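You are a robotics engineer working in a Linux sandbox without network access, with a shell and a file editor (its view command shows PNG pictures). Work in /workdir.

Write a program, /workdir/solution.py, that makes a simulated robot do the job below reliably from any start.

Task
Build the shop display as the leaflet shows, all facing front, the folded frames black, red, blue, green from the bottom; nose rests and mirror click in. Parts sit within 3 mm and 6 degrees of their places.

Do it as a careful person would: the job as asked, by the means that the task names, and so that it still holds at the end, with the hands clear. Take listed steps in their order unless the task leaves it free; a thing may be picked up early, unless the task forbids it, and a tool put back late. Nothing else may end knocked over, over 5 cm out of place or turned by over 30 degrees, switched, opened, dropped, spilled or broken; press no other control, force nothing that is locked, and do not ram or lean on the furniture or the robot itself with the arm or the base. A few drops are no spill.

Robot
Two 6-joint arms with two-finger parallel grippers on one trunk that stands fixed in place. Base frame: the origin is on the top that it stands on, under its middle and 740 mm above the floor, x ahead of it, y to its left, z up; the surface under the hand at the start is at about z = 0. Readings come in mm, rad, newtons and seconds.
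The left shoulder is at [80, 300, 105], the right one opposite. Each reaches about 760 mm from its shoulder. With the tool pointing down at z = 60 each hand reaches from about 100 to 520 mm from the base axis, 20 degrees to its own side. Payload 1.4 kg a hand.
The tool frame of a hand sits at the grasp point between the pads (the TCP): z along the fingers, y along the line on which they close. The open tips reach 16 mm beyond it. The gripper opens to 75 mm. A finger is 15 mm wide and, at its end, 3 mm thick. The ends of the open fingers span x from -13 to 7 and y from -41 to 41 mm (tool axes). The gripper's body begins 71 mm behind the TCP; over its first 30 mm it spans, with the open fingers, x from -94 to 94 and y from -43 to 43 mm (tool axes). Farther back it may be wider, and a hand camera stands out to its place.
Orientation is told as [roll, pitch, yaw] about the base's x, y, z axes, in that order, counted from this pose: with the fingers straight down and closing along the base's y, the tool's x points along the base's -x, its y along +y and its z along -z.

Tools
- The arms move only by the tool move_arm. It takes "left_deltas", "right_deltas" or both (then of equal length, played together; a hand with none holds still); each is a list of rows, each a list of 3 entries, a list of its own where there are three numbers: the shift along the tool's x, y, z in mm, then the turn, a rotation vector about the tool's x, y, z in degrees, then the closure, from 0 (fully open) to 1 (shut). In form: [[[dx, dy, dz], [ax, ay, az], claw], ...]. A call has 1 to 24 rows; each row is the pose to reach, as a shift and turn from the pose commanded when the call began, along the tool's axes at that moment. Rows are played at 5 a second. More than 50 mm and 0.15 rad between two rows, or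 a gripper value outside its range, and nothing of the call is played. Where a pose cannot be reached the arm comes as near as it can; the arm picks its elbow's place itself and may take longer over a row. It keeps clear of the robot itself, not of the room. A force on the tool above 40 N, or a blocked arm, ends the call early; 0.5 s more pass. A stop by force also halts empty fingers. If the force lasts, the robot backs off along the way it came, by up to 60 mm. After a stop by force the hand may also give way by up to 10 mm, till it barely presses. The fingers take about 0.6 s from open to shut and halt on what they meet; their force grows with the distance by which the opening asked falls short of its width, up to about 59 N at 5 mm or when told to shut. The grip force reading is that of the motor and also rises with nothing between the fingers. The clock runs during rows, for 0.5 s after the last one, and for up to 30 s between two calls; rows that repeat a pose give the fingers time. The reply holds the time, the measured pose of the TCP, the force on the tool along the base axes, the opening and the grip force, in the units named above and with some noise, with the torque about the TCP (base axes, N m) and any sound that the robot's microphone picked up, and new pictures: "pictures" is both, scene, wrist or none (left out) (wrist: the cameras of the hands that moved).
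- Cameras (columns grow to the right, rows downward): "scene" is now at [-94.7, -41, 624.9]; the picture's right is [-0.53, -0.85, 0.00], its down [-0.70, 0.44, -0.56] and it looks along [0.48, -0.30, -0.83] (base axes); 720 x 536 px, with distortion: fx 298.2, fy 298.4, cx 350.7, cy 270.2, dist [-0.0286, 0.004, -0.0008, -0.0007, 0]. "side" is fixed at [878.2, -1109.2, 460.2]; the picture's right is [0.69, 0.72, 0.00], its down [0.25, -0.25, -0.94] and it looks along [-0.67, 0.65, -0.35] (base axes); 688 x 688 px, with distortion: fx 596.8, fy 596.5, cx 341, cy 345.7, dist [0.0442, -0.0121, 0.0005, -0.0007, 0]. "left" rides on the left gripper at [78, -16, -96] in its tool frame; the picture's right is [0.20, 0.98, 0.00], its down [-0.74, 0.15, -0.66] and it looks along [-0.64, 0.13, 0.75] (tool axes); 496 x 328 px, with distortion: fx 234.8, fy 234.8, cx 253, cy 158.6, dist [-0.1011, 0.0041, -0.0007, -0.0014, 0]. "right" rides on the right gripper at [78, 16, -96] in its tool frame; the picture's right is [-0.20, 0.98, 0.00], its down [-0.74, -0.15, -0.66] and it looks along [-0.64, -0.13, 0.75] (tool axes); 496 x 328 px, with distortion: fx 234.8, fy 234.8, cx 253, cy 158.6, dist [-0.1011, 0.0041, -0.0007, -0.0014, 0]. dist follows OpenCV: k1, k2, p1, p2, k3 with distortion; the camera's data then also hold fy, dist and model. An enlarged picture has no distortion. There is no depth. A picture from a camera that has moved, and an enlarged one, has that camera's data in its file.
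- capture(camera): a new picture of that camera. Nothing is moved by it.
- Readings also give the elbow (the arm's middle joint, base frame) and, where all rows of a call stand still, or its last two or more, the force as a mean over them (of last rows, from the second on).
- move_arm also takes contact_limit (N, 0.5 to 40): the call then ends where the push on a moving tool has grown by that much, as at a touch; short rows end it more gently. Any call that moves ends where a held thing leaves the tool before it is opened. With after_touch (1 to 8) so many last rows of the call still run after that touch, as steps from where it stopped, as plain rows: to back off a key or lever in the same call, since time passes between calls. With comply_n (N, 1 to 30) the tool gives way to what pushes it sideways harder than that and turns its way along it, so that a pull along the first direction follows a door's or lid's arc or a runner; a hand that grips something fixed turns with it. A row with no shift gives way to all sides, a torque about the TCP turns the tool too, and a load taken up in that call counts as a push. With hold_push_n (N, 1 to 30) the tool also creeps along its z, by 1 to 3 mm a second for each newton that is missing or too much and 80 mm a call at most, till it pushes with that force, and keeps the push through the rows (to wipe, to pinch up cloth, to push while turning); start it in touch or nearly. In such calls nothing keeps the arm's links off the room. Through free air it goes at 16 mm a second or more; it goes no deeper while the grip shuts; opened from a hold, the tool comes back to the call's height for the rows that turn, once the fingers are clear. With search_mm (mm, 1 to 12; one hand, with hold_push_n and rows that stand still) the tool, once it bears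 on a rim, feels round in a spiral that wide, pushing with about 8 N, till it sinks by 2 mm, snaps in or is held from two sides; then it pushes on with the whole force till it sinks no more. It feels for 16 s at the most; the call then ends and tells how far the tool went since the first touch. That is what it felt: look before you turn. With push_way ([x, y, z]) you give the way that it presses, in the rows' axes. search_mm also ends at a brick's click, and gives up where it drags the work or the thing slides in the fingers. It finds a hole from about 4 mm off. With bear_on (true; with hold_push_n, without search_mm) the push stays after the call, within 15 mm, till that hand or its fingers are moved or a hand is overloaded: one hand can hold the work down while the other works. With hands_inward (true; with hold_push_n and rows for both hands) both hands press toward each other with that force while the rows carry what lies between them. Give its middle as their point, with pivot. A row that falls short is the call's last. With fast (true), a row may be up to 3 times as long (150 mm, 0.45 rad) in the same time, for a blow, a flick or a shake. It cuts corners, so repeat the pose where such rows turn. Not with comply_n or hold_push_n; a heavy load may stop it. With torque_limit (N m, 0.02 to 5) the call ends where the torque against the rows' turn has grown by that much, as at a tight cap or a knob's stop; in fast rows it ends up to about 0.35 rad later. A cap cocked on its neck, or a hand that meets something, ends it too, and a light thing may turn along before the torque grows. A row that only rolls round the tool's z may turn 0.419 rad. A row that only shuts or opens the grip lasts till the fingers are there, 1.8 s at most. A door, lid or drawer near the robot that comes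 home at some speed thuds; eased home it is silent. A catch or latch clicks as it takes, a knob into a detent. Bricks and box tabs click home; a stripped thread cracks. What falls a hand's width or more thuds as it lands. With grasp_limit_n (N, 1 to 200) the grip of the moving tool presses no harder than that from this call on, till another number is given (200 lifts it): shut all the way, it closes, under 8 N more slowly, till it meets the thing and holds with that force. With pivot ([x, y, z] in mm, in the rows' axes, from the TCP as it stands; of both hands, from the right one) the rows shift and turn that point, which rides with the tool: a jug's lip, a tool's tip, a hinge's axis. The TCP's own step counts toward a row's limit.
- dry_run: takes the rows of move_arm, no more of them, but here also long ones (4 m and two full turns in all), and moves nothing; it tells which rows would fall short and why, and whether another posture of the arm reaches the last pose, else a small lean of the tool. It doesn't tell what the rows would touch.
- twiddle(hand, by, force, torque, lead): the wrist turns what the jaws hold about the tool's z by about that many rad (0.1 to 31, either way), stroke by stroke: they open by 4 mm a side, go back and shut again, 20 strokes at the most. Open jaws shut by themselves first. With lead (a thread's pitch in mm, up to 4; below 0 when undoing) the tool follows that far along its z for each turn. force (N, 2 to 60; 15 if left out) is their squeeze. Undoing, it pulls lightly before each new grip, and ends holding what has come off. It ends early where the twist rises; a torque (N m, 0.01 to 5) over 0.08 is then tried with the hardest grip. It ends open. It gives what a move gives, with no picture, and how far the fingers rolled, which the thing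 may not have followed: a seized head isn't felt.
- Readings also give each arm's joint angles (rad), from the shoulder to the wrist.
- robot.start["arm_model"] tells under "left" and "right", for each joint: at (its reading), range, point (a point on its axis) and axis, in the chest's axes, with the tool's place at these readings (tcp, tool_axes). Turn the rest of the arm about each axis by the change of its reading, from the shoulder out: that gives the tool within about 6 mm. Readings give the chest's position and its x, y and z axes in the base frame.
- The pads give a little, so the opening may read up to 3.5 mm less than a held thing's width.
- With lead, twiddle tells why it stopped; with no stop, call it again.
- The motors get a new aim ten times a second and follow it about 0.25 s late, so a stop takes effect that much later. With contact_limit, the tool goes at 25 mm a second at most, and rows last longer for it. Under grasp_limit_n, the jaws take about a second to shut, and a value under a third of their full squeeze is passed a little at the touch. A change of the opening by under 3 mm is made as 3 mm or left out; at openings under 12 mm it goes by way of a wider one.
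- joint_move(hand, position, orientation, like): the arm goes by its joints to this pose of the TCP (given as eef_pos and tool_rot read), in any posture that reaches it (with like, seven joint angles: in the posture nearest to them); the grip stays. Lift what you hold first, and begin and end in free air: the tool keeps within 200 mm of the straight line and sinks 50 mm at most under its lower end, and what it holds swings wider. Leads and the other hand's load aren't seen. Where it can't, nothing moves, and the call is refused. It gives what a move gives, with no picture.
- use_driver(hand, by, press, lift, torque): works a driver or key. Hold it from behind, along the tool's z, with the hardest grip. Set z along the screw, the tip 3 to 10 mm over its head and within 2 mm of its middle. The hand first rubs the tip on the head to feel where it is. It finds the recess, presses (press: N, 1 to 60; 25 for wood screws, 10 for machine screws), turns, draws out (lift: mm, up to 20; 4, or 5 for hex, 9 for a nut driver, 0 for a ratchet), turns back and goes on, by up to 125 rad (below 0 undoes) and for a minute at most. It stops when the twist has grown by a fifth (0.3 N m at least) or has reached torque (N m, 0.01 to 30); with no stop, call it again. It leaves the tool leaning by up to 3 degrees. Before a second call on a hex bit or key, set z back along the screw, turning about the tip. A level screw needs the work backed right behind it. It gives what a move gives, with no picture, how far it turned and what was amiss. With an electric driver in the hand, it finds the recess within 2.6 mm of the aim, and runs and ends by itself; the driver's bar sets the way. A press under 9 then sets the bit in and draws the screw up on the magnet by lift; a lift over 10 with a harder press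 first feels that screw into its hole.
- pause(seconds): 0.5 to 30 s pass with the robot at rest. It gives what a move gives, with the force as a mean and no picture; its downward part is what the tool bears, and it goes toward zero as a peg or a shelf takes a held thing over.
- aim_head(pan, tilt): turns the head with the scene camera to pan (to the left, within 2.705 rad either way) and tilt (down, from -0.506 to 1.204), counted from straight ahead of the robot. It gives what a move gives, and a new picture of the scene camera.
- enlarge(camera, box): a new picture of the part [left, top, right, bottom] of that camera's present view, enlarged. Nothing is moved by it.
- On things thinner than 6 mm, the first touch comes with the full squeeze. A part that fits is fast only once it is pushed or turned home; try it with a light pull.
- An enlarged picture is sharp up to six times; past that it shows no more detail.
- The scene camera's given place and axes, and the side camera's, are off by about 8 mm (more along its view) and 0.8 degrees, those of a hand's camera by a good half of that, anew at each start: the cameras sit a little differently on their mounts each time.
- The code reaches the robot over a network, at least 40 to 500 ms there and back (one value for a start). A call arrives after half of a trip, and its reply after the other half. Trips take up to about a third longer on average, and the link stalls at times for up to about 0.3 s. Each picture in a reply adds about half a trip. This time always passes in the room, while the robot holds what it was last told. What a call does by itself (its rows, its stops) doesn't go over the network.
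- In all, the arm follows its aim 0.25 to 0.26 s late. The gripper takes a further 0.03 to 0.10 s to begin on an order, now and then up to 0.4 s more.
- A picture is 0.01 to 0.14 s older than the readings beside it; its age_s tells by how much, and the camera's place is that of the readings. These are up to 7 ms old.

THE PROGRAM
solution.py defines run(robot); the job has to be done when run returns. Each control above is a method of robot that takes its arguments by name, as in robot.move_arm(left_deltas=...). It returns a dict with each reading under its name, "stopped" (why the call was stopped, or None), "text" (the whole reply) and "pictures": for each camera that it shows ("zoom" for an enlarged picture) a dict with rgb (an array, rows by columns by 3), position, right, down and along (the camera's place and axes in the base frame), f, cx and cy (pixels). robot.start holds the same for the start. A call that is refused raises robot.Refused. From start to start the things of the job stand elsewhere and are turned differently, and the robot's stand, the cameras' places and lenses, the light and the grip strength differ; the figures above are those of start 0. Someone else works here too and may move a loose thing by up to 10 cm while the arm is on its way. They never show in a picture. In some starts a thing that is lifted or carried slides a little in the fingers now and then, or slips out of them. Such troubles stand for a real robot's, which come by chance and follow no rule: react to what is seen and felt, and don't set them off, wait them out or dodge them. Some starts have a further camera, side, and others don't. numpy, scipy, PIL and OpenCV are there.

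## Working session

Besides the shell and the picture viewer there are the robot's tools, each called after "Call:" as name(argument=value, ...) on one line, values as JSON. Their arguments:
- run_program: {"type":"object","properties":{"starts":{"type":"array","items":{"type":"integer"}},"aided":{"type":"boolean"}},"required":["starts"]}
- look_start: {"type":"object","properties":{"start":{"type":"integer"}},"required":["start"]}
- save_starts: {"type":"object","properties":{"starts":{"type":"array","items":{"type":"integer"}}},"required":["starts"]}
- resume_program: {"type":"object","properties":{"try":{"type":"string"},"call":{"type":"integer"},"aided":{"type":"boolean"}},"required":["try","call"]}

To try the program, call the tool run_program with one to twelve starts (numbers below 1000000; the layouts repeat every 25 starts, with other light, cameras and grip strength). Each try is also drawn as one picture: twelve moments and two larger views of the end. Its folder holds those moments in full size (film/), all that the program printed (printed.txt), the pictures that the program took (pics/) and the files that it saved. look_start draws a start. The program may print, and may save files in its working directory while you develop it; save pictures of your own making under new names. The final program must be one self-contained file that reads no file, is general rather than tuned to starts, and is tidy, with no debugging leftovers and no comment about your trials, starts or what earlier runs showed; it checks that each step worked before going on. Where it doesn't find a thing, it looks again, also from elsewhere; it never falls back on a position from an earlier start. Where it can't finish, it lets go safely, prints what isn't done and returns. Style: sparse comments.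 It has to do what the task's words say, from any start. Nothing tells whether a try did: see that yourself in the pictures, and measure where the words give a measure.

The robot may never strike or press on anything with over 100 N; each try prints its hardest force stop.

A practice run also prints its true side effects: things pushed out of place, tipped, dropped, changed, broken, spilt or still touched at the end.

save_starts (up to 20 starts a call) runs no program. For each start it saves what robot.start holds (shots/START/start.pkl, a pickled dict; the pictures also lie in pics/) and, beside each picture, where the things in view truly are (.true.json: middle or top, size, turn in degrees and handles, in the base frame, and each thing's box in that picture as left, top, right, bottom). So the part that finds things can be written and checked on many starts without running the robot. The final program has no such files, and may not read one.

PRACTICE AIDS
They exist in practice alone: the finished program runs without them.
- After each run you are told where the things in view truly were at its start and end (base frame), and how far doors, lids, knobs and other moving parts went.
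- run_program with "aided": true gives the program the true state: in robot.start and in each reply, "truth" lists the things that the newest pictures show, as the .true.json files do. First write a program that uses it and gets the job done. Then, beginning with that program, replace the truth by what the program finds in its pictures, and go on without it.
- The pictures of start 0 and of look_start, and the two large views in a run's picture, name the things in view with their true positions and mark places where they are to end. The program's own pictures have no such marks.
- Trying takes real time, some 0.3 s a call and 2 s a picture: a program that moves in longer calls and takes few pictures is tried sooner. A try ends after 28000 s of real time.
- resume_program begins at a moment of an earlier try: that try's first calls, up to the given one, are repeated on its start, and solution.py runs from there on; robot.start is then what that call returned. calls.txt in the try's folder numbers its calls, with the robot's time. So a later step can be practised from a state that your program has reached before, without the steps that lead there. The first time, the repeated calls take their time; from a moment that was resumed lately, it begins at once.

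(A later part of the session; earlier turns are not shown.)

```bash
cd /workdir && ls && wc -l src/*.py exp/*.py && cat build.sh && cat dev.json && cat src/a_kin.py
```

```text
build.sh
dev.json
exp
old
pics
runs
shots
solution.py
src
start0
tmp
   134 src/a_kin.py
   514 src/b_vision.py
   138 src/c_parts.py
   336 src/d_arm.py
   230 src/e_rig.py
   460 src/f_job.py
    11 exp/aims.py
    64 exp/ba.py
    13 exp/c1.py
     6 exp/c2.py
    16 exp/c3.py
    90 exp/common.py
    13 exp/d1.py
    22 exp/d2.py
   107 exp/dev.py
    29 exp/e1.py
    52 exp/e2.py
    31 exp/e3.py
    45 exp/e4.py
    40 exp/e5.py
    15 exp/f1.py
    70 exp/f2.py
    35 exp/fr.py
    10 exp/g1.py
     9 exp/g2.py
     8 exp/g3.py
     2 exp/g4.py
    35 exp/g5.py
    19 exp/g6.py
    22 exp/g7.py
    16 exp/h1.py
    17 exp/k1.py
    26 exp/k2.py
    26 exp/k3.py
    11 exp/lay.py
    50 exp/lib.py
     5 exp/lk.py
    92 exp/p1.py
     8 exp/p10.py
    19 exp/p11.py
    29 exp/p2.py
    30 exp/p3.py
    11 exp/p4.py
     8 exp/p5.py
    15 exp/p6.py
    20 exp/p7.py
    17 exp/p8.py
    17 exp/p9.py
    15 exp/q1.py
     7 exp/q2.py
    35 exp/r1.py
    33 exp/r2.py
    28 exp/r3.py
    23 exp/r4.py
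    10 exp/r5.py
     7 exp/s1.py
    23 exp/t1.py
    17 exp/t2.py
     9 exp/tail.py
    22 exp/u1.py
    41 exp/util.py
     5 exp/v6.py
    12 exp/v7.py
    42 exp/vis.py
    12 exp/w1.py
    10 exp/w2.py
    24 exp/x1.py
    28 exp/x2.py
    14 exp/y1.py
    21 exp/y2.py
    18 exp/y3.py
  3449 total
#!/bin/bash
cd /workdir
cat src/[a-z]_*.py "$@" > solution.py
python -c "import ast;ast.parse(open('/workdir/solution.py').read())"
{"stop": 99, "from": "/workdir/runs/016_start0/ckpt_18_call665.pkl", "patch": "for a in job.rig.arms: a.chain.low, a.chain.high = np.maximum(a.chain.low, [-2, -1.3, 0.2, -1, 0.65, -3]), np.minimum(a.chain.high, [2, 2, 2.55, 2, 2.5, 3]); a.aim=None"}
import itertools
import math
from collections import namedtuple

import numpy as np
import cv2
from scipy.spatial.transform import Rotation

DOWN = np.diag([-1.0, 1.0, -1.0])
MOVING = [0, 1, 3, 4, 5, 6]
REFERENCE = np.array([0, 0, math.pi / 2, 0, math.pi / 2, 0])


def unit(v):
    v = np.asarray(v, float)
    return v / np.linalg.norm(v)


def rot(v):
    return cv2.Rodrigues(np.asarray(v, float).reshape(3))[0]


def rotvec(R):
    return Rotation.from_matrix(R).as_rotvec()


def rx(deg):
    return rot([math.radians(deg), 0, 0])


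def ry(deg):
    return rot([0, math.radians(deg), 0])


def rz(deg):
    return rot([0, 0, math.radians(deg)])


def pose(p=(0, 0, 0), R=None):
    T = np.eye(4)
    T[:3, 3] = p
    if R is not None:
        T[:3, :3] = R
    return T


def inv(T):
    return pose(-T[:3, :3].T @ T[:3, 3], T[:3, :3].T)


def apply(T, p):
    return np.asarray(p, float) @ T[:3, :3].T + T[:3, 3]


def ortho(R):
    u, _, v = np.linalg.svd(R)
    return u @ v


def gap(A, B):
    """Shift and turn that lead from pose A to pose B, in their common frame."""
    return np.r_[B[:3, 3] - A[:3, 3], rotvec(B[:3, :3] @ A[:3, :3].T)]


def nudge(T, d):
    return pose(T[:3, 3] + d[:3], rot(d[3:]) @ T[:3, :3])


def heading(T):
    return math.degrees(math.atan2(T[1, 0] - T[0, 1], T[0, 0] + T[1, 1]))


class Chain:
    """Kinematics of one arm."""

    def __init__(self, model, chest):
        self.at = np.array(model['at'])[MOVING]
        low, high = np.array(model['range'])[MOVING].T
        self.low, self.high = np.maximum(low, [-2, -1.3, 0.55, -1, 0.65, -3]), np.minimum(high, [2, 2, 2.55, 2, 2.5, 3])
        self.point = np.array(model['point'])[MOVING] + chest
        self.axis = np.array([unit(model['axis'][i]) for i in MOVING])
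        self.tool = pose(np.array(model['tcp']) + chest, ortho(np.array(model['tool_axes']).T))

    def links(self, q):
        """How each link has moved from where it lies at the model's own readings."""
        T, links = np.eye(4), []
        for p, a, d in zip(self.point, self.axis, q - self.at):
            R = rot(a * d)
            T = T @ pose(p - R @ p, R)
            links.append(T)
        return np.array(links)

    def frames(self, q):
        links = self.links(q)
        turn = links[:, :3, :3]
        return links[5] @ self.tool, np.einsum('jab,jb->ja', turn, self.point) + links[:, :3, 3], np.einsum('jab,jb->ja', turn, self.axis)

    def fk(self, q):
        return self.frames(q)[0]

    def jacobian(self, q):
        T, points, axes = self.frames(q)
        return T, np.vstack([np.cross(axes, T[:3, 3] - points).T, axes.T])

    def ik(self, goal, q):
        """Joint angles nearest to the goal, and the miss in mm (a degree counts as one)."""
        weight = np.array([1, 1, 1, 57, 57, 57.0])
        q = np.array(q, float)
        for _ in range(30):
            T, J = self.jacobian(q)
            e = gap(T, goal) * weight
            J = J * weight[:, None]
            step = np.linalg.solve(J.T @ J + 20 * np.eye(6), J.T @ e)
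            held = ((q <= self.low) & (step < 0)) | ((q >= self.high) & (step > 0))
            if held.any():
                J[:, held] = 0
                step = np.linalg.solve(J.T @ J + 20 * np.eye(6), J.T @ e)
            size = np.abs(step).max()
            q = np.clip(q + step * min(1, 0.3 / max(size, 1e-9)), self.low, self.high)
            if size < 1e-5:
                break
        return q, float(np.linalg.norm(gap(self.fk(q), goal) * weight))

    def solve(self, goal):
        """Like ik, from an elbow-up posture that faces the goal."""
        wrist = apply(goal, [-44, 0, -170]) - self.point[0]
        turn = math.atan2(wrist[1], wrist[0]) * self.axis[0][2]
        q = np.array([turn, 0.4, 1.3, 1.0, 1.57, 0.0])
        T, _, axes = self.frames(q)
        q[5] = np.clip(rotvec(goal[:3, :3] @ T[:3, :3].T) @ axes[5], -2, 2)
        return self.ik(goal, q)

    def margin(self, q):
        return float(min((q - self.low).min(), (self.high - q).min()))
```

```bash
cd /workdir && cat src/f_job.py
```

```text
# ---------------------------------------------------------------- how each part is held and fitted

UP = np.array([0, 0, 1.0])
PADS = np.array([[0, 0, 8.0]])
Grip = namedtuple('Grip', 'T thick gape')


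def raised(T, height):
    return pose(UP * height) @ T


def backed(T, distance):
    return T @ pose([0, 0, -distance])


def leaned(part, T, degrees):
    """The part's pose with its front tipped up, and its lowest corner as high as before."""
    R = ry(-degrees)
    return T @ pose(UP * (part.shape.low[2] - (part.shape.hull.corners @ R[2]).min()), R)


def grips(pads, yaws, tilts, thick, gape, frame=np.eye(4)):
    """The plainest first: the tool's pose in the part's frame, the width between the pads, and the opening around it."""
    found = [(2 * k + 6 * i + abs(tilt - tilts[0]) / 3, pose(pad, rz(yaw) @ ry(tilt) @ DOWN) @ pose([0, 0, -8]))
             for k, pad in enumerate(pads) for i, yaw in enumerate(yaws) for tilt in tilts]
    return [Grip(frame @ T, thick, gape) for _, T in sorted(found, key=lambda grip: grip[0])]


class Way:
    """How a kind of part is handled.

    back: how far the fingers reach over it; pull: the lift that frees it from its holder;
    entry: how far above its seat it first can touch; leans: the angles at which it goes in;
    play: how closely it is lined up; squeeze: the force of the grip; snaps: whether it is to click in.
    """

    def __init__(self, grips, back, pull, entry, leans=(0,), play=0.55, squeeze=200, snaps=False):
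        self.grips, self.back, self.pull, self.entry = grips, back, pull, entry
        self.leans, self.play, self.squeeze, self.snaps = leans, play, squeeze, snaps


WAYS = {
    'panel': Way(grips([(22, 0, 32), (-5, 0, 60)], [0], [0, 8, -8], 8, 26), 42, 26, 12),
    'shelf': Way(grips([(0, y, 10.5) for y in (0, -25, 25, -48, 48, -62)], [90, -90], [0, -10, 10, -20, 20, -28], 44, 55),
                 16, 16, 10.2, (0, 3, 6)),
    'rest': Way(grips([(0, 0, 16.5)], [90, -90], [0, -10, 10, -20], 11, 22) + grips([(0, 0, 11)], [0], [-15, -25, -35], 20, 31),
                18, 14, 5, play=0.35, snaps=True),
    'plate': Way(grips([(0, 0, 29), (0, 25, 29)], [-90, 90], [0, -10, 10, -20, -30], 4, 16), 22, 20, 12),
    'header': Way(grips([(0, y, 60) for y in (-60, -45, -30, -15)], [90], [0, -10, -20], 4, 20), 24, 20, 22),
    'mirror': Way(grips([(0, 2, 22), (0, 8, 16)], [-90], [-20, -30, -40, -50], 7.4, 22, MIRROR_DISC), 25, 18, 10, play=0.5, snaps=True),
    'frame': Way(grips([(-6, y, 35) for y in (-48, 48, -58, 58)], [-90], [-15, -25, -5, -35, -45], 11.5, 22), 18, 12, 7, (0, 3, 6), squeeze=10),
}
HEADER_FROM_THE_SIDE = grips([(0, y, 58) for y in (75, 88, 65)], [-90], [-65, -55, -75], 4, 20)
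OFFSETS = pixel_grid((-3, -3), (3.1, 3.1), 0.25)
HANDOVER = pose([330, -30, 90])
SEATS = {
    'panel': [pose([-11.5, MIDDLE + side * PANEL_Y, 0]) for side in (1, -1)],
    'shelf': [pose([93.6 - RUN * level, MIDDLE, 16 + RISE * level]) for level in range(4)],
    'rest': pose([12, 0, SLAB]), 'plate': pose([132, MIDDLE, -12]), 'header': pose([-127.5, MIDDLE, 139]), 'mirror': pose([-90, 100, 0]),
}
SPOTS = {WAYS['shelf']: [(x, -55, yaw) for yaw in (0, 40) for x in (235, 205, 265)],
         WAYS['frame']: [(x, y, 90) for x in (215, 245) for y in range(-130, 41, 17)]}
LOOKOUTS = [(300, -680), (380, -20), (210, -690), (380, -660), (300, -320), (220, -60)]
PARKED = {'right': np.array([-1.0, 0, 1.5, 1.4, 1.57, 0]), 'left': np.array([-0.4, 0, 1.5, 1.4, 1.57, 0])}


def way_of(part):
    return WAYS['frame' if part.name in FRAME_COLOURS else part.name]


def in_grip(part, shift, turn):
    """Covariance of a held part that may have shifted and turned, in the tool's axes, about the pads."""
    R, p = part.T[:3, :3], part.T[:3, 3] - [0, 0, 8]
    A = np.kron(np.eye(2), R.T)
    A[:3, 3:] = R.T @ np.cross(np.eye(3), p).T
    return A @ spread(shift, turn) @ A.T


def feet(part):
    corners = part.shape.hull.corners
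    return corners[corners[:, 2] < part.shape.low[2] + 2.1]


def misfit(part, goal):
    """How far the part's feet lie from where they would be at the goal: the most sideways, and the mean height."""
    d = apply(part.world(), feet(part)) - apply(goal, feet(part))
    return np.linalg.norm(d[:, :2], axis=1).max(), d[:, 2].mean()


# ---------------------------------------------------------------- the job

class Job:
    def __init__(self, robot):
        self.rig = Rig(robot)
        self.belief, self.things = self.rig.belief, self.rig.things
        self.right, self.left = self.rig.arms
        self.seats, self.rated, self.spare, self.holes, self.plinth = {}, {}, {}, [], None

    def say(self, *words):
        pass

    def loose(self, name):
        return [thing for thing in self.things if thing.name == name and thing not in self.seats]

    def park(self, arm):
        if np.abs(arm.q - PARKED[arm.side]).max() > 0.1:
            arm.travel(PARKED[arm.side])

    # ------------------------------------------------------------ finding things

    def overlook(self, place):
        """Views of a place on the bench, with the right hand's camera brought over it if there is room."""
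        rig, arm = self.rig, self.right
        away = unit((place - arm.chain.point[0]) * [1, 1, 0])
        R = rz(math.degrees(math.atan2(away[1], away[0]))) @ ry(-10) @ DOWN
        for height in (150, 200, 250):
            q = arm.hand.joints(pose(place - 0.36 * height * away + UP * height, R))[0]
            if arm.room(q, rig.obstacles(arm)) > 15:
                arm.travel(q)
                rig.call('pause', seconds=0.5)
                return [rig.picture(arm.camera, place + 130 * np.vstack([np.eye(3), -np.eye(3)])[[0, 1, 3, 4]])]
        return []

    def vantages(self, first=()):
        """Views of the bench: as the arms stand, then with the right arm here and there."""
        yield self.rig.survey()
        self.park(self.left)
        for place in [*first, *LOOKOUTS]:
            yield self.overlook(np.r_[place[:2], 0]) + self.rig.survey()

    def explore(self, kinds):
        """Finds kits and loose things anywhere on the bench."""
        kinds = list(kinds)
        for turn in (35, 180):
            for views in self.vantages():
                for kind in list(kinds):
                    root = Node(kind, SHAPES[kind] if kind not in KITS else None)
                    bodies = [Node(name, SHAPES[name], pose(place), root) for name, *place in KITS.get(kind, [])] or [root]
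                    if self.rig.find(bodies, views, turn):
                        kinds.remove(kind)
                        self.things += bodies
                        for body in bodies[1:]:
                            self.belief.reset(body, spread([0.4, 0.4, 0.3], 0.4))
                if not kinds:
                    return
        raise Trouble('could not find: ' + ', '.join(kinds))

    def glance(self, arm, target, yaw=0, tilt=0):
        """Looks down on things well known, which tells the arm's errors."""
        arm.travel(arm.hand.joints(pose(np.r_[target[:2], 150], rz(yaw) @ ry(tilt) @ DOWN))[0])
        arm.settle(arm.q)
        return self.rig.learn([self.rig.picture(arm.camera)], self.things)

    def confirm(self, arm, part, context=()):
        """Checks that the part is where it is thought to be, or near there."""
        for wide in (False, True):
            if part.parent in (self.right.hand, self.left.hand):
                self.belief.loosen(part, in_grip(part, [6, 0.5, 6], [1.5, 8, 1.5]) if wide else in_grip(part, [0.4, 0.1, 0.4], [0.2, 0.5, 0.2]))
            elif wide:
                self.belief.loosen(part, spread([8, 8, 0.5], [1, 1, 6]))
            fit = self.rig.look(arm, [part, *context])
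            if fit.firmness(part) > 0.45:
                return True
        if part.parent in (self.right.hand, self.left.hand):
            self.belief.reset(part, in_grip(part, [1.5, 0.3, 1.5], [0.5, 2, 0.5]))
        return False

    # ------------------------------------------------------------ choosing grips

    def rate(self, arm, part, grip, T, lift, floor=0):
        """Room, up to 7, that a grip leaves with the part at T: lifted, set down, and let go. It stops at the floor."""
        obstacles = self.rig.obstacles(arm, [part] + self.right.bodies() + self.left.bodies())
        merit, q = 7, None
        for at, back, width in ((raised(T, lift), 0, grip.thick), (T, 0, grip.gape), (T, way_of(part).back, grip.gape)):
            q, miss = arm.hand.joints(backed(at @ grip.T, back), q)
            merit = min(merit, 0.5 * arm.slack(q), 7.5 - miss if back else 120 * arm.chain.margin(q) + 0.5 - 10 * miss)
            if merit > floor:
                outline = arm.outline(q, width)
                merit = min(merit, distance(outline[:4], obstacles + [(part.shape, at)], 8), 4 * distance(outline[4:], obstacles, 8) + 2)
            if merit <= floor:
                break
        return merit

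    def rate_seat(self, arm, part, grip, T):
        """The like room at a seat, and the lean of the part that gives it."""
        way, key = way_of(part), (arm, len(self.things), grip.T.tobytes(), T.tobytes())
        if key not in self.rated:
            best = 0, 0
            for lean in way.leans:
                if best[0] < 7 - lean / 3:
                    best = max(best, (self.rate(arm, part, grip, leaned(part, T, lean), way.entry + 2.5, best[0]) - lean / 3, lean))
            self.rated[key] = best
        return self.rated[key]

    def choose(self, arm, part, start, end, options=None):
        """The room and the grip with which the part is best taken at one pose and set at another."""
        way, best = way_of(part), (0.5, None)
        for grip in options or way.grips:
            floor = best[0] + 0.3
            merit = self.rate_seat(arm, part, grip, end)[0] if floor < 7 else 0
            if merit > floor:
                merit = min(merit, self.rate(arm, part, grip, start, way.pull, floor))
            if merit > floor:
                best = merit, grip
        return best

    def spots(self, part):
        """Free places where the part may be set down for a while."""
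        spots = self.holes if part.name == 'rest' else [Node('spot', None, pose([x, y, 0], rz(yaw))) for x, y, yaw in SPOTS[way_of(part)]]
        others = [(thing.shape, raised(thing.world(), 20)) for thing in self.things if thing is not part and thing.name != 'strip']
        others += [(thing.shape, raised(thing.world(), 20)) for thing in self.loose('strip') if part.name != 'rest']
        return [spot for spot in spots if distance([(part.shape, raised(spot.world(), 20))], others, 14) > 13]

    def detour(self, part, rating, floor):
        """The room, hand, grip and spot for moving the part to where the rating is better than the floor."""
        best = floor, None, None, None
        for spot in self.spots(part):
            there = rating(spot.world()) if best[0] < 5 else 0
            for arm in self.rig.arms:
                if there > best[0] + 0.3:
                    merit, grip = self.choose(arm, part, part.world(), spot.world())
                    best = max(best, (min(merit, there), arm, grip, spot), key=lambda plan: plan[0])
        return best

    # ------------------------------------------------------------ handling

    def grasp(self, arm, part, grip):
        """Closes the hand on the part; returns False if it was not there."""
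        way = way_of(part)
        if arm.opening > grip.gape + 4:
            arm.grip(grip.gape)
        arm.width = grip.gape
        arm.travel(arm.reached([backed(part.world() @ grip.T, way.back + more) for more in (22, 12, 5)]))
        arm.settle(arm.q)
        if not self.confirm(arm, part):
            return False
        for back, tolerance in ((way.back, 2), (0, 1)):
            if not back and not self.confirm(arm, part):
                return False
            goal = backed(part.world() @ grip.T, back)
            arm.slide(backed(goal, 1.5))
            arm.trim(goal, goal[:3, 2], PADS, tolerance)
        self.say('grasp', part.name, step_of(part.world() @ grip.T, arm.hand.T))
        arm.grip(0, way.squeeze)
        self.say('closed', arm.opening)
        if not grip.thick - 4.5 < arm.opening < grip.thick + 4 or arm.opening < 0.4:
            arm.grip(grip.gape)
            arm.slide(backed(arm.hand.T, way.back))
            return False
        off = step_of(part.world() @ grip.T, arm.hand.T) * [1, 0, 1, 0, 1, 0]
        if part.name == 'rest':
            self.holes.append(Node('hole', None, part.T, part.parent))
        part.parent, part.T, arm.load, arm.hold = arm.hand, inv(moved(grip.T, off)), part, grip
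        self.belief.reset(part, in_grip(part, [0.8, 0.4, 0.8], [1, 1.2, 1]))
        return True

    def release(self, arm):
        """Lets go of the load and draws the fingers back."""
        way = way_of(arm.load)
        arm.grip(arm.hold.thick)
        arm.grip(arm.hold.gape)
        arm.load = None
        arm.slide(backed(arm.hand.T, way.back))

    def pick(self, arm, part, grip):
        if not grip:
            raise Trouble(f'no grip reaches the {part.name}')
        self.park(self.left if arm is self.right else self.right)
        if not self.grasp(arm, part, grip):
            raise Trouble(f'the {part.name} was not where it had been seen')
        arm.slide(raised(arm.hand.T, way_of(part).pull), 2.5)
        if not self.confirm(arm, part) and arm.opening < 0.5 * grip.thick:
            raise Trouble(f'the {part.name} did not come along')
        self.say('held', step_of(inv(grip.T), part.T))

    def insert(self, arm, part, seat):
        """Lines the held part up over its seat and lowers it in; where it lands on the rim, the next try goes beside that."""
        way = way_of(part)
        lean = self.rate_seat(arm, part, arm.hold._replace(T=inv(part.T)), seat.world())[1]
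        odds = np.exp(-(OFFSETS ** 2).sum(-1) / 2)

        def goal(height):
            return raised(leaned(part, seat.world(), lean), height)

        def look():
            before = inv(seat.world()) @ part.world()
            if seat.parent:
                self.belief.loosen(seat.line()[-1], spread([0.2, 0.2, 0], [0, 0, 0.08]))
            if not self.confirm(arm, part):
                self.say('lost sight')
            return misfit(part, seat.world() @ before)[0]

        def hover(offset):
            """The tool's pose from which a dip brings the part to its seat, and the angle of a dip by one millimetre."""
            q = arm.hand.joints(pose(np.r_[offset, 0]) @ goal(way.entry - 1) @ inv(part.T), arm.q)[0]
            heights = [apply(arm.hand.links(q - np.eye(6)[1] * angle)[1] @ part.T, feet(part))[:, 2] for angle in (0, 0.01)]
            angle = 0.01 / (heights[1] - heights[0]).mean()
            return arm.hand.links(q - np.eye(6)[1] * angle * 4.5)[1], angle

        arm.travel(arm.reached([goal(way.entry + more) @ inv(part.T) for more in (12, 8, 5)]))
        arm.settle(arm.q, 1.7)
        look()
        arm.slide(raised(hover(np.zeros(2))[0], 1))
        for attempt in range(9):
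            offset = OFFSETS[np.unravel_index(cv2.blur(odds, (5, 5)).argmax(), odds.shape)]
            for tolerance in (1, 0.7, 0.7):
                arm.trim(hover(offset)[0], -UP, apply(part.T, feet(part)), tolerance, dipping=True)
                if look() < 0.7:
                    break
            T, angle = hover(offset)
            arm.trim(T, -UP, apply(part.T, feet(part)), way.play, dipping=True)
            self.say('hover', lean, offset, step_of(T, arm.hand.T), self.belief.doubt(part, seat))
            arm.dip(angle * (misfit(part, goal(way.entry - 3))[1]))
            landed = (apply(part.world(), feet(part)) - apply(goal(0), feet(part))).mean(0)
            self.say('dipped', landed - UP * way.entry, arm.force)
            if landed[2] < way.entry - 1.2:
                arm.slide(goal(-1) @ inv(part.T), 1.5)
                self.say('lowered', step_of(goal(0), part.world()), arm.force)
                if misfit(part, goal(0))[1] < 2.8:
                    return
            odds[np.abs(OFFSETS - landed[:2]).max(-1) < 0.65] *= 0.3
            if misfit(part, goal(way.entry))[1] < -3:
                arm.slide(raised(arm.hand.T, -misfit(part, goal(way.entry))[1]))
            arm.dip(-angle * 4)
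        raise Trouble(f'the {part.name} does not go in')

    def press(self, arm, part, seat):
        """Pushes the held part down, harder and harder, till it snaps in."""
        q, last, lean = arm.q, 0, arm.bearing(-UP, part.world()[:3, 3])
        for level in range(9, 50, 4):
            if 'snap' in self.rig.heard or arm.force[2] > 34:
                break
            arm.play([q + arm.sag + lean * f for f in (*np.linspace(last, level, 3)[1:], level, level)])
            last = level
            self.say('press', level, step_of(seat.world(), part.world()), arm.force, self.rig.heard)
        arm.play([q + arm.sag + lean * f for f in np.linspace(last, 0, 5)[1:]])
        return 'snap' in self.rig.heard

    def place(self, arm, part, seat, final=True):
        self.rig.heard = ''
        self.insert(arm, part, seat)
        for _ in range(3 if final and way_of(part).snaps else 0):
            if self.press(arm, part, seat):
                break
            arm.grip(arm.hold.thick + 4)
            arm.grip(0, way_of(part).squeeze)
        self.release(arm)
        part.parent, part.T = seat.parent, seat.T.copy()
        self.belief.reset(part, spread(1.2, 1.2))
        fit = self.rig.look(arm, [part])
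        self.say('seated', part.name, step_of(seat.T, part.T), fit.firmness(part), self.rig.heard)
        if final:
            self.seats[part] = seat
            self.belief.reset(part, spread(0.3, 0.3))

    def shift(self, part, rating, floor):
        """Moves the part to a spot with a better rating, if there is one."""
        merit, arm, grip, spot = self.detour(part, rating, floor)
        if arm:
            self.say('relay', merit, spot.world()[:3, 3], heading(spot.world()))
            self.pick(arm, part, grip)
            self.place(arm, part, spot, final=False)
        return bool(arm)

    def fit(self, arm, parts, seat):
        """Fits the first of the parts for which there is room; if need be, one is moved to a better place first."""
        def rating(part, T):
            return self.choose(arm, part, T, seat.world())[0]

        merits = []
        while len(merits) < len(parts) and max(merits, default=0) < 5:
            merits.append(rating(parts[len(merits)], parts[len(merits)].world()))
        part = parts[int(np.argmax(merits))]
        self.say('plan', part.name, max(merits), part.world()[:3, 3])
        if max(merits) < 4 and part.name in ('shelf', 'rest'):
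            self.shift(part, lambda T: rating(part, T), max(merits) + 1)
        self.pick(arm, part, self.choose(arm, part, part.world(), seat.world())[1])
        self.place(arm, part, seat)

    def queue(self, name, top):
        """The loose parts of that name, the farthest first, but for the one that is best kept for the top seat."""
        parts = sorted(self.loose(name), key=lambda part: -part.world()[0, 3])
        if name not in self.spare:
            self.spare[name] = max(parts[::-1], key=lambda part: self.choose(self.right, part, part.world(), top)[0])
        others = [part for part in parts if part is not self.spare[name]]
        return others if others and (name == 'shelf' or self.holes) else others + [self.spare[name]]

    def seated(self, name, level):
        return [part for part in self.seats if part.name == name][level]

    # ------------------------------------------------------------ the leaflet's steps

    def begin(self):
        self.explore(['strip', 'plinth', 'rack'] + ['shelf'] * 4 + ['header', 'plate'])
        self.plinth = self.loose('plinth')[0]
        shelves = np.mean([shelf.world()[:3, 3] for shelf in self.loose('shelf')], 0)
        self.glance(self.left, self.loose('strip')[0].world()[:3, 3] + [30, 40, 0], -40)
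        self.glance(self.left, shelves + [0, 60, 0], -95, -25)
        self.park(self.left)
        self.glance(self.right, shelves)
        self.glance(self.right, apply(self.plinth.world(), [-20, 0, 0]), 40)

    def seat(self, T, parent=None):
        return Node('seat', None, T, parent or self.plinth)

    def panel(self, side):
        self.fit(self.right, self.loose('panel'), self.seat(SEATS['panel'][side]))

    def frames(self):
        self.explore(FRAME_COLOURS)

    def shelf(self, level):
        self.fit(self.right, self.queue('shelf', self.plinth.world() @ SEATS['shelf'][-1]), self.seat(SEATS['shelf'][level]))

    def rest(self, level):
        top = self.seated('shelf', -1).world() @ SEATS['rest']
        self.fit(self.right, self.queue('rest', top), self.seat(SEATS['rest'], self.seated('shelf', level)))

    def plate(self):
        self.fit(self.right, self.loose('plate'), self.seat(SEATS['plate']))

    def stage(self, level):
        """Brings a frame that the header would put out of reach to the free bench on the other side."""
        part, seat = self.loose(FRAME_COLOURS[level])[0], self.seated('rest', level).world()

        def rating(T):
            self.things += [Node(name, SHAPES[name], SEATS[name], self.plinth) for name in ('header', 'mirror')]
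            merit = self.choose(self.right, part, T, seat)[0]
            del self.things[-2:]
            return merit

        merit = rating(part.world())
        self.say('later', part.name, merit)
        if merit < 6:
            self.shift(part, rating, merit + 0.7)

    def header(self):
        """The right hand takes it from its holder and hands it to the left one, which alone reaches its seat."""
        part, seat = self.loose('header')[0], self.seat(SEATS['header'])
        self.pick(self.right, part, self.choose(self.right, part, part.world(), HANDOVER)[1])
        self.right.travel(self.right.hand.joints(HANDOVER @ inv(part.T))[0])
        self.right.settle(self.right.q)
        grip = self.choose(self.left, part, part.world(), seat.world(), HEADER_FROM_THE_SIDE)[1]
        if not grip or not self.grasp(self.left, part, grip):
            raise Trouble('the header could not be handed over')
        self.release(self.right)
        self.park(self.right)
        self.place(self.left, part, seat)

    def mirror(self):
        self.fit(self.left, self.loose('mirror'), self.seat(SEATS['mirror']))

    def frame(self, level):
        self.fit(self.right, self.loose(FRAME_COLOURS[level]), self.seat(pose(), self.seated('rest', level)))

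    def steps(self):
        return ([('begin',), ('panel', 0), ('panel', 1)] + [('shelf', k) for k in range(4)]
                + [('rest', k) for k in range(4)] + [('frames',), ('plate',)] + [('stage', k) for k in range(4)] + [('header',), ('mirror',)] + [('frame', k) for k in range(4)])
```

```bash
cd /workdir && cat src/d_arm.py
```

```text
# ---------------------------------------------------------------- the arms

FRICTION = np.array([8, 20, 17, 14, 11, 11]) * 1e-3
STIFFNESS = np.array([80, 80, 80, 10, 10, 10.0])
LEVERS = np.array([380, 380, 330, 200, 180, 100.0])
OPEN = 75.0
ROOM = 22.0


class Trouble(Exception):
    """A step did not work out."""


class Hand(Node):
    """The true tool frame, from the joint readings and what has been learnt of their errors.

    The errors are, six each: the arm's footing, the joints' zeros, their give under gravity,
    the gripper's mount, and a remainder that holds for the present posture only.
    """

    COV = np.diag(np.concatenate([np.diag(spread(3, 1)), np.full(6, 0.03) ** 2, np.array([0.1, 1, 1.5, 8, 15, 0.1]) ** 2 * 1e-6,
                                  np.diag(spread(0.5, 0.2)), np.diag(spread(0.5, 0.15))]))

    def __init__(self, name, shape, chain):
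        super().__init__(name, shape)
        self.chain, self.q = chain, chain.at
        self.errors = np.zeros(30)
        self.errors[12:18] = np.array([0, 0.5, 1, 10, 15, 0]) * 1e-3

    def weight(self, q):
        """Torque of gravity on each joint, in N m."""
        T, p, axes = self.chain.frames(q)
        mass = np.array([0, 1.2, 1, 0.4, 0.4, 0.7])[:, None]
        centres = np.array([p[0], (p[1] + p[2]) / 2, (p[2] + p[3]) / 2, p[4], p[5], apply(T, [-44, 0, -90])])
        moment = np.cumsum((mass * centres)[::-1], 0)[::-1] - np.cumsum(mass[::-1], 0)[::-1] * p
        return (np.cross(moment, [0, 0, -9.81e-3]) * axes).sum(1)

    def bent(self, q):
        return q + self.errors[6:12] + self.errors[12:18] * self.weight(q)

    def footing(self):
        foot = self.chain.point[0]
        return pose(foot + self.errors[:3], rot(self.errors[3:6])) @ pose(-foot)

    def links(self, q):
        """True motion of the links, and the true tool frame, at these readings."""
        links = self.footing() @ self.chain.links(self.bent(q))
        return links, moved(links[5] @ self.chain.tool, self.errors[18:24] + self.errors[24:])

    def joints(self, goal, seed=None):
        """Readings at which the tool truly lies at the goal, and the miss."""
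        q, miss = self.chain.solve(goal) if seed is None else (seed, 0)
        for most in (50, 3, 3):
            if miss < most:
                q, miss = self.chain.ik(goal @ inv(self.links(q)[1]) @ self.chain.fk(q), q)
        return q, miss

    def sensitivity(self):
        J = self.chain.jacobian(self.bent(self.q))[1]
        foot = np.eye(6)
        foot[:3, 3:] = np.cross(np.eye(3), self.T[:3, 3] - self.chain.point[0]).T
        local = np.kron(np.eye(2), self.T[:3, :3].T)
        return np.hstack([local @ foot, local @ J, local @ J * self.weight(self.q), np.eye(6), np.eye(6)])

    def correct(self, step):
        self.errors = self.errors + step
        self.T = self.links(self.q)[1]


class Link(Node):
    def __init__(self, shape, hand, index):
        super().__init__('link', shape)
        self.hand, self.index, self.key = hand, index, None
        self.home = inv(hand.chain.links(REFERENCE)[index])

    def world(self):
        key = self.hand.q.tobytes() + self.hand.errors.tobytes()
        if key != self.key:
            self.key, self.T = key, self.hand.links(self.hand.q)[0][self.index] @ self.home
        return self.T


class Arm:
    """Plans and plays the motion of one arm. Postures are given as the joint readings to be reached."""

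    def __init__(self, rig, side):
        start = rig.robot.start
        self.rig, self.side, self.belief = rig, side, rig.belief
        self.chain = Chain(start['arm_model'][side], np.array(start['chest position']))
        self.hand = Hand(side + ' hand', hand_shape(1 if side == 'right' else -1), self.chain)
        self.fingers = [Node('finger', finger_shape(s), parent=self.hand) for s in (1, -1)]
        self.links = [Link(shape, self.hand, k) for k, shape in enumerate(link_shapes(self.chain.point[0] * [1, 1, 0]))]
        self.camera = Node(side, T=inv(self.pose_read(start)) @ camera_pose(start['pictures'][side]), parent=self.hand)
        self.belief.reset(self.hand, Hand.COV)
        self.belief.reset(self.camera, spread(4.5, 0.5))
        self.aim, self.sag = None, np.zeros(6)
        self.drag = np.tile(FRICTION, (2, 1))
        self.width, self.load, self.hold = OPEN, None, None
        self.read(start)

    @property
    def q(self):
        return self.hand.q

    def pose_read(self, reply):
        turn = Rotation.from_euler('xyz', reply[self.side + '_tool_rot']).as_matrix()
        return pose(reply[self.side + '_eef_pos'], turn @ DOWN)

    def read(self, reply):
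        q = np.array(reply[self.side + '_joint angles'])[MOVING]
        T, J = self.chain.jacobian(q)
        weight = np.repeat([1 / 0.12, 1 / 8e-4], 3)
        J = J * weight[:, None]
        q = q + np.linalg.solve(J.T @ J + np.eye(6) / 6e-4 ** 2, J.T @ (gap(T, self.pose_read(reply)) * weight))
        keep = np.r_[np.ones(24), np.full(6, math.exp(-np.abs(q - self.q).max() / 0.4))]
        self.belief.fade(self.hand, keep, Hand.COV)
        self.hand.q = q
        self.hand.correct((keep - 1) * self.hand.errors)
        self.opening, self.force = reply[self.side + '_opening'], np.array(reply[self.side + '_wrist_force'])
        for finger, s in zip(self.fingers, (1, -1)):
            finger.T = pose([0, s * self.opening / 2, 0])

    def bodies(self):
        return self.links + [self.hand] + self.fingers

    def outline(self, q, width, load=None):
        """Shapes and poses of the moving links, the hand and its load (shape, pose in the hand) in a posture."""
        links, T = self.hand.links(q)
        parts = [(link.shape, links[link.index] @ link.home) for link in self.links[1:]] + [(self.hand.shape, T)]
        parts += [(finger.shape, T @ pose([0, s * width / 2, 0])) for finger, s in zip(self.fingers, (1, -1))]
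        return parts + ([(load[0], T @ load[1])] if load else [])

    # ------------------------------------------------------------ playing rows

    def sync(self):
        """Makes the commanded posture known, at the start and after a stop."""
        aim = np.clip(self.q + self.sag, self.chain.low + 0.005, self.chain.high - 0.005)
        T = self.chain.fk(aim)
        self.rig.call('joint_move', hand=self.side, position=T[:3, 3].tolist(), like=np.insert(aim, 2, 0).tolist(),
                      orientation=Rotation.from_matrix(T[:3, :3] @ DOWN).as_euler('xyz').tolist())
        self.aim = aim

    def play(self, aims, **options):
        """Commands the postures, one a row."""
        if self.aim is None:
            self.sync()
        rows, last = [], self.aim
        for aim in np.clip(aims, self.chain.low + 0.002, self.chain.high - 0.002):
            step = gap(self.chain.fk(last), self.chain.fk(aim))
            n = int(max(np.linalg.norm(step[:3]) / 46, np.linalg.norm(step[3:]) / 0.14, np.abs(aim - last).max() / 0.2)) + 1
            rows += list(np.linspace(last, aim, n + 1)[1:])
            last = aim
        for part in np.array_split(rows, -(-len(rows) // 24)):
            steps = [step_of(self.chain.fk(self.aim), self.chain.fk(aim)) for aim in part]
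            deltas = [[d[:3].tolist(), np.degrees(d[3:]).tolist(), 1 - self.width / OPEN] for d in steps]
            reply = self.rig.call('move_arm', **{self.side + '_deltas': deltas}, **options)
            self.aim = None if reply['stopped'] else part[-1]
            if reply['stopped']:
                raise Trouble(f"the {self.side} arm was stopped: {reply['stopped']}")
        if min(map(self.slack, rows)) < 2:
            self.aim = None

    def friction(self, q):
        """How far each joint's command must run ahead of it; the shoulder's grows with its load."""
        return FRICTION + np.eye(6)[1] * 1.25e-3 * (abs(self.hand.weight(q)[1]) - 9)

    def lead(self, sign):
        """The like, as last felt here, for joints that turn with these signs."""
        return sign * np.where(sign > 0, *self.drag)

    def follow(self, path):
        """Runs through the postures, each joint commanded ahead by its friction, and ends at ease."""
        lead = np.tanh(np.diff(path, axis=0, prepend=[self.q]) / 4e-4) * [self.friction(q) for q in path]
        self.play(np.vstack([path + lead, path[-1] + lead[-1], path[-1]]) + self.sag)
        self.drag = np.tile(self.friction(self.q), (2, 1))
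        if (np.abs(path[-1] - self.q) > self.drag[0] + 0.02).any():
            self.aim = None

    def slide(self, goal, step=3):
        """Goes along a line to the goal; joints that hardly have to turn stay where friction holds them."""
        path = self.straight(goal, step)
        sign = np.sign(path[-1] - self.q) * (np.abs(path[-1] - self.q) > 3e-3)
        self.play(np.where(sign, path + [path[-1]] * 2, self.q) + self.lead(sign) + self.sag)

    def trim(self, goal, way, points, tolerance, dipping=False):
        """Draws a few joints back and brings them up again, till the tool's points lie as they would at the goal.

        Before a dip, it matters little where the shoulder stands.
        """
        for attempt in range(9):
            J = self.chain.jacobian(self.hand.bent(self.q))[1]
            moves = np.array([np.c_[np.eye(3), np.cross(np.eye(3), p).T] for p in points @ goal[:3, :3].T])
            middle = moves.mean(0)
            weights = np.vstack([middle, *((moves - middle) * [[1], [1], [0.4]] / len(moves) ** 0.5), 14 * np.eye(3, 6, 3)])
            if dipping:
                along = unit(weights @ J[:, 1])
                weights -= 0.87 * np.outer(along, along @ weights)
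            miss, A = weights @ gap(self.hand.T, goal), weights @ J
            if np.linalg.norm(miss) < tolerance * (1 + 0.08 * attempt):
                break
            plans = []
            for chosen in itertools.product((0, 1), repeat=6):
                if 0 < sum(chosen) < 4:
                    B = A * chosen
                    step = np.linalg.solve(B.T @ B + 100 * np.eye(6), B.T @ miss)
                    plans.append((np.sum((miss - B @ step) ** 2) + np.sum((1e-3 * B) ** 2), step, np.array(chosen)))
            _, step, chosen = min(plans, key=lambda plan: plan[0])
            inward = way @ middle @ J / np.linalg.norm(middle @ J, axis=0)
            sign, q = np.sign(np.where(np.abs(inward) > 0.3, inward, step)) * chosen, self.q + step
            back, ahead = q - sign * 5e-3 + 1.3 * self.lead(-sign), q + self.lead(sign)
            self.play(np.array([back] * 3 + [ahead - sign * 4e-3] + [ahead] * 4) + self.sag)
            self.drag += 0.4 * np.clip(sign * (q - self.q), -0.01, 0.01) * [sign > 0, sign < 0]

    def dip(self, angle):
        """Lowers or lifts the arm by its shoulder alone, which strays least; it pushes a few newtons at the most."""
        sign = np.eye(6)[1] * np.sign(angle)
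        goal, extra = self.q + sign * abs(angle), 0
        for _ in range(3):
            ramp = np.linspace(0, 1, 4)[[0, 1, 2, 3, 3, 3], None]
            self.play(self.q + sign * ((goal - self.q) @ sign * ramp + extra) + self.lead(sign) + self.sag)
            if (goal - self.q) @ sign < 3e-3:
                break
            extra += 5e-3

    def bearing(self, force, point):
        """How far the joints must be commanded beyond their place to push with a force at a point."""
        T, J = self.chain.jacobian(self.q)
        return J.T @ np.r_[force, np.cross(point - self.hand.T[:3, 3], force)] / 1000 / STIFFNESS

    def settle(self, q, size=2.0, n=6):
        """Rocks the joints into the middle of their friction, and learns how far they sag."""
        aims = [q + self.friction(q) * [1, 1, -1, 1, 1, 1] * a * (-1) ** k for k, a in enumerate(np.linspace(size, 0.9, n)) for _ in range(2)]
        self.play(np.array(aims + [q] * 2) + self.sag)
        self.sag = np.clip(self.sag + 0.6 * (q - self.q), -0.02, 0.02)

    def straight(self, goal, step):
        """Postures along the straight line to a pose."""
        d, q, path = gap(self.hand.T, goal), self.q, []
        n = int(max(np.linalg.norm(d[:3]), 200 * np.linalg.norm(d[3:])) / step) + 1
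        for k in range(1, n + 1):
            q, miss = self.hand.joints(nudge(self.hand.T, d * k / n), q)
            if miss > 6:
                raise Trouble(f'the {self.side} arm cannot follow a line')
            path.append(q)
        return path

    def grip(self, width, force=None):
        self.width = min(max(width, 0), OPEN)
        self.play([self.q + self.sag] * (7 if force else 3), **({'grasp_limit_n': force} if force else {}))

    # ------------------------------------------------------------ planning

    def reached(self, poses):
        """Posture for the first of the poses that the joints reach with ease, else for the last."""
        for T in poses:
            q, miss = self.hand.joints(T)
            if miss < 0.5 and self.chain.margin(q) > 0.03 and self.slack(q) > 8:
                break
        return q

    def slack(self, q):
        """How much nearer to its own upper arm the robot would let the hand's camera, body and fingertips come."""
        links = self.chain.links(q)
        T = inv(links[1] @ self.links[1].home) @ links[5] @ self.chain.tool
        p = apply(T, [self.camera.T[:3, 3] + [10, 0, -14], [0, 0, -72], [0, 0, 10]])
        p -= np.r_[self.chain.point[0][:2], 0] + [20, 0, 105]
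        p[:, 2] -= np.clip(p[:, 2], 0, 264)
        return (np.linalg.norm(p, axis=1) - [58, 78, 80]).min()

    def room(self, q, obstacles):
        load = self.load and (self.load.shape, self.load.T)
        outline = self.outline(q, max(self.opening, self.width), load)
        return min(1.6 * distance(outline[:2], obstacles, ROOM + 3), distance(outline[2:], obstacles, ROOM + 18), 2 * self.slack(q))

    def route(self, goal, obstacles, room):
        """Corners of a way to the goal with that much room, but for its ends: two trees grown till they meet."""
        def span(a, b):
            return np.linalg.norm((a - b) * LEVERS, axis=-1)

        def reach(a, b):
            """The farthest posture toward b that is come to freely."""
            done, length = 0, span(a, b)
            while done < length:
                q = a + (b - a) * done / length
                spare = self.room(q, obstacles) - min([room] + [there - 0.7 + 0.06 * span(q, end) for end, there in ends])
                if spare < 0:
                    return a + (b - a) * max(done - 20, 0) / length
                done += 7 + spare
            return b

        ends = [(q, self.room(q, obstacles)) for q in (self.q, goal)]
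        if ends[1][1] < 0:
            raise Trouble(f'no room for the {self.side} arm where it is to go')
        trees, rng = [[[q]] for q in (self.q, goal)], np.random.default_rng(0)
        low, high = self.chain.low + 0.03, self.chain.high - 0.03
        for k in range(260):
            home, away = trees[k % 2], trees[1 - k % 2]
            q = root = home[0][0]
            if 0 < k < 13:
                T = self.chain.fk(root)
                back, up, ahead = ((0, 40, 0), (50, 0, 0), (0, 90, 0), (40, 40, 60), (0, 160, 0), (60, 0, 130))[(k - 1) // 2]
                q = np.clip(self.chain.ik(nudge(T, np.r_[[ahead, 0, up] - back * T[:3, 2], 0, 0, 0]), root)[0], low, high)
            elif k:
                q = root + (away[0][0] - root) * rng.uniform(0, 1) ** 2
                q = np.clip(q + rng.uniform(0.2, 1.3) * rng.normal([0, -0.2, 0, 0.15, 0, 0], [0.25, 0.3, 0.35, 0.3, 0.2, 0.2]), low, high)
            branch = min(home, key=lambda branch: span(branch[-1], q))
            q = reach(branch[-1], q)
            if k and span(q, branch[-1]) < 5:
                continue
            home.append(branch + [q])
            other = min(away, key=lambda branch: span(branch[-1], q))
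            if reach(other[-1], q) is q:
                corners = (home[-1] + other[::-1])[::-1 if k % 2 else 1]
                way = [0]
                while way[-1] < len(corners) - 1:
                    later = range(len(corners) - 1, way[-1] + 1, -1)
                    way.append(next((j for j in later if reach(corners[way[-1]], corners[j]) is corners[j]), way[-1] + 1))
                return [corners[j] for j in way]
        if room < 9:
            raise Trouble(f'no clear way for the {self.side} arm')
        return self.route(goal, obstacles, 0.6 * room)

    def travel(self, goal):
        """Goes to a posture, slowly where there is little room and at the corners."""
        obstacles = self.rig.obstacles(self)
        corners, path = self.route(goal, obstacles, ROOM), []
        for a, b in zip(corners, corners[1:]):
            length, done = np.linalg.norm((b - a) * LEVERS), 0
            while done < length:
                room = self.room(a + (b - a) * done / length, obstacles)
                done += min(6 + 1.2 * max(room, 0), 14 + 0.8 * done, 6 + 0.55 * (length - done))
                path.append(a + (b - a) * min(done / length, 1))
        if path:
            self.follow(path)
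```

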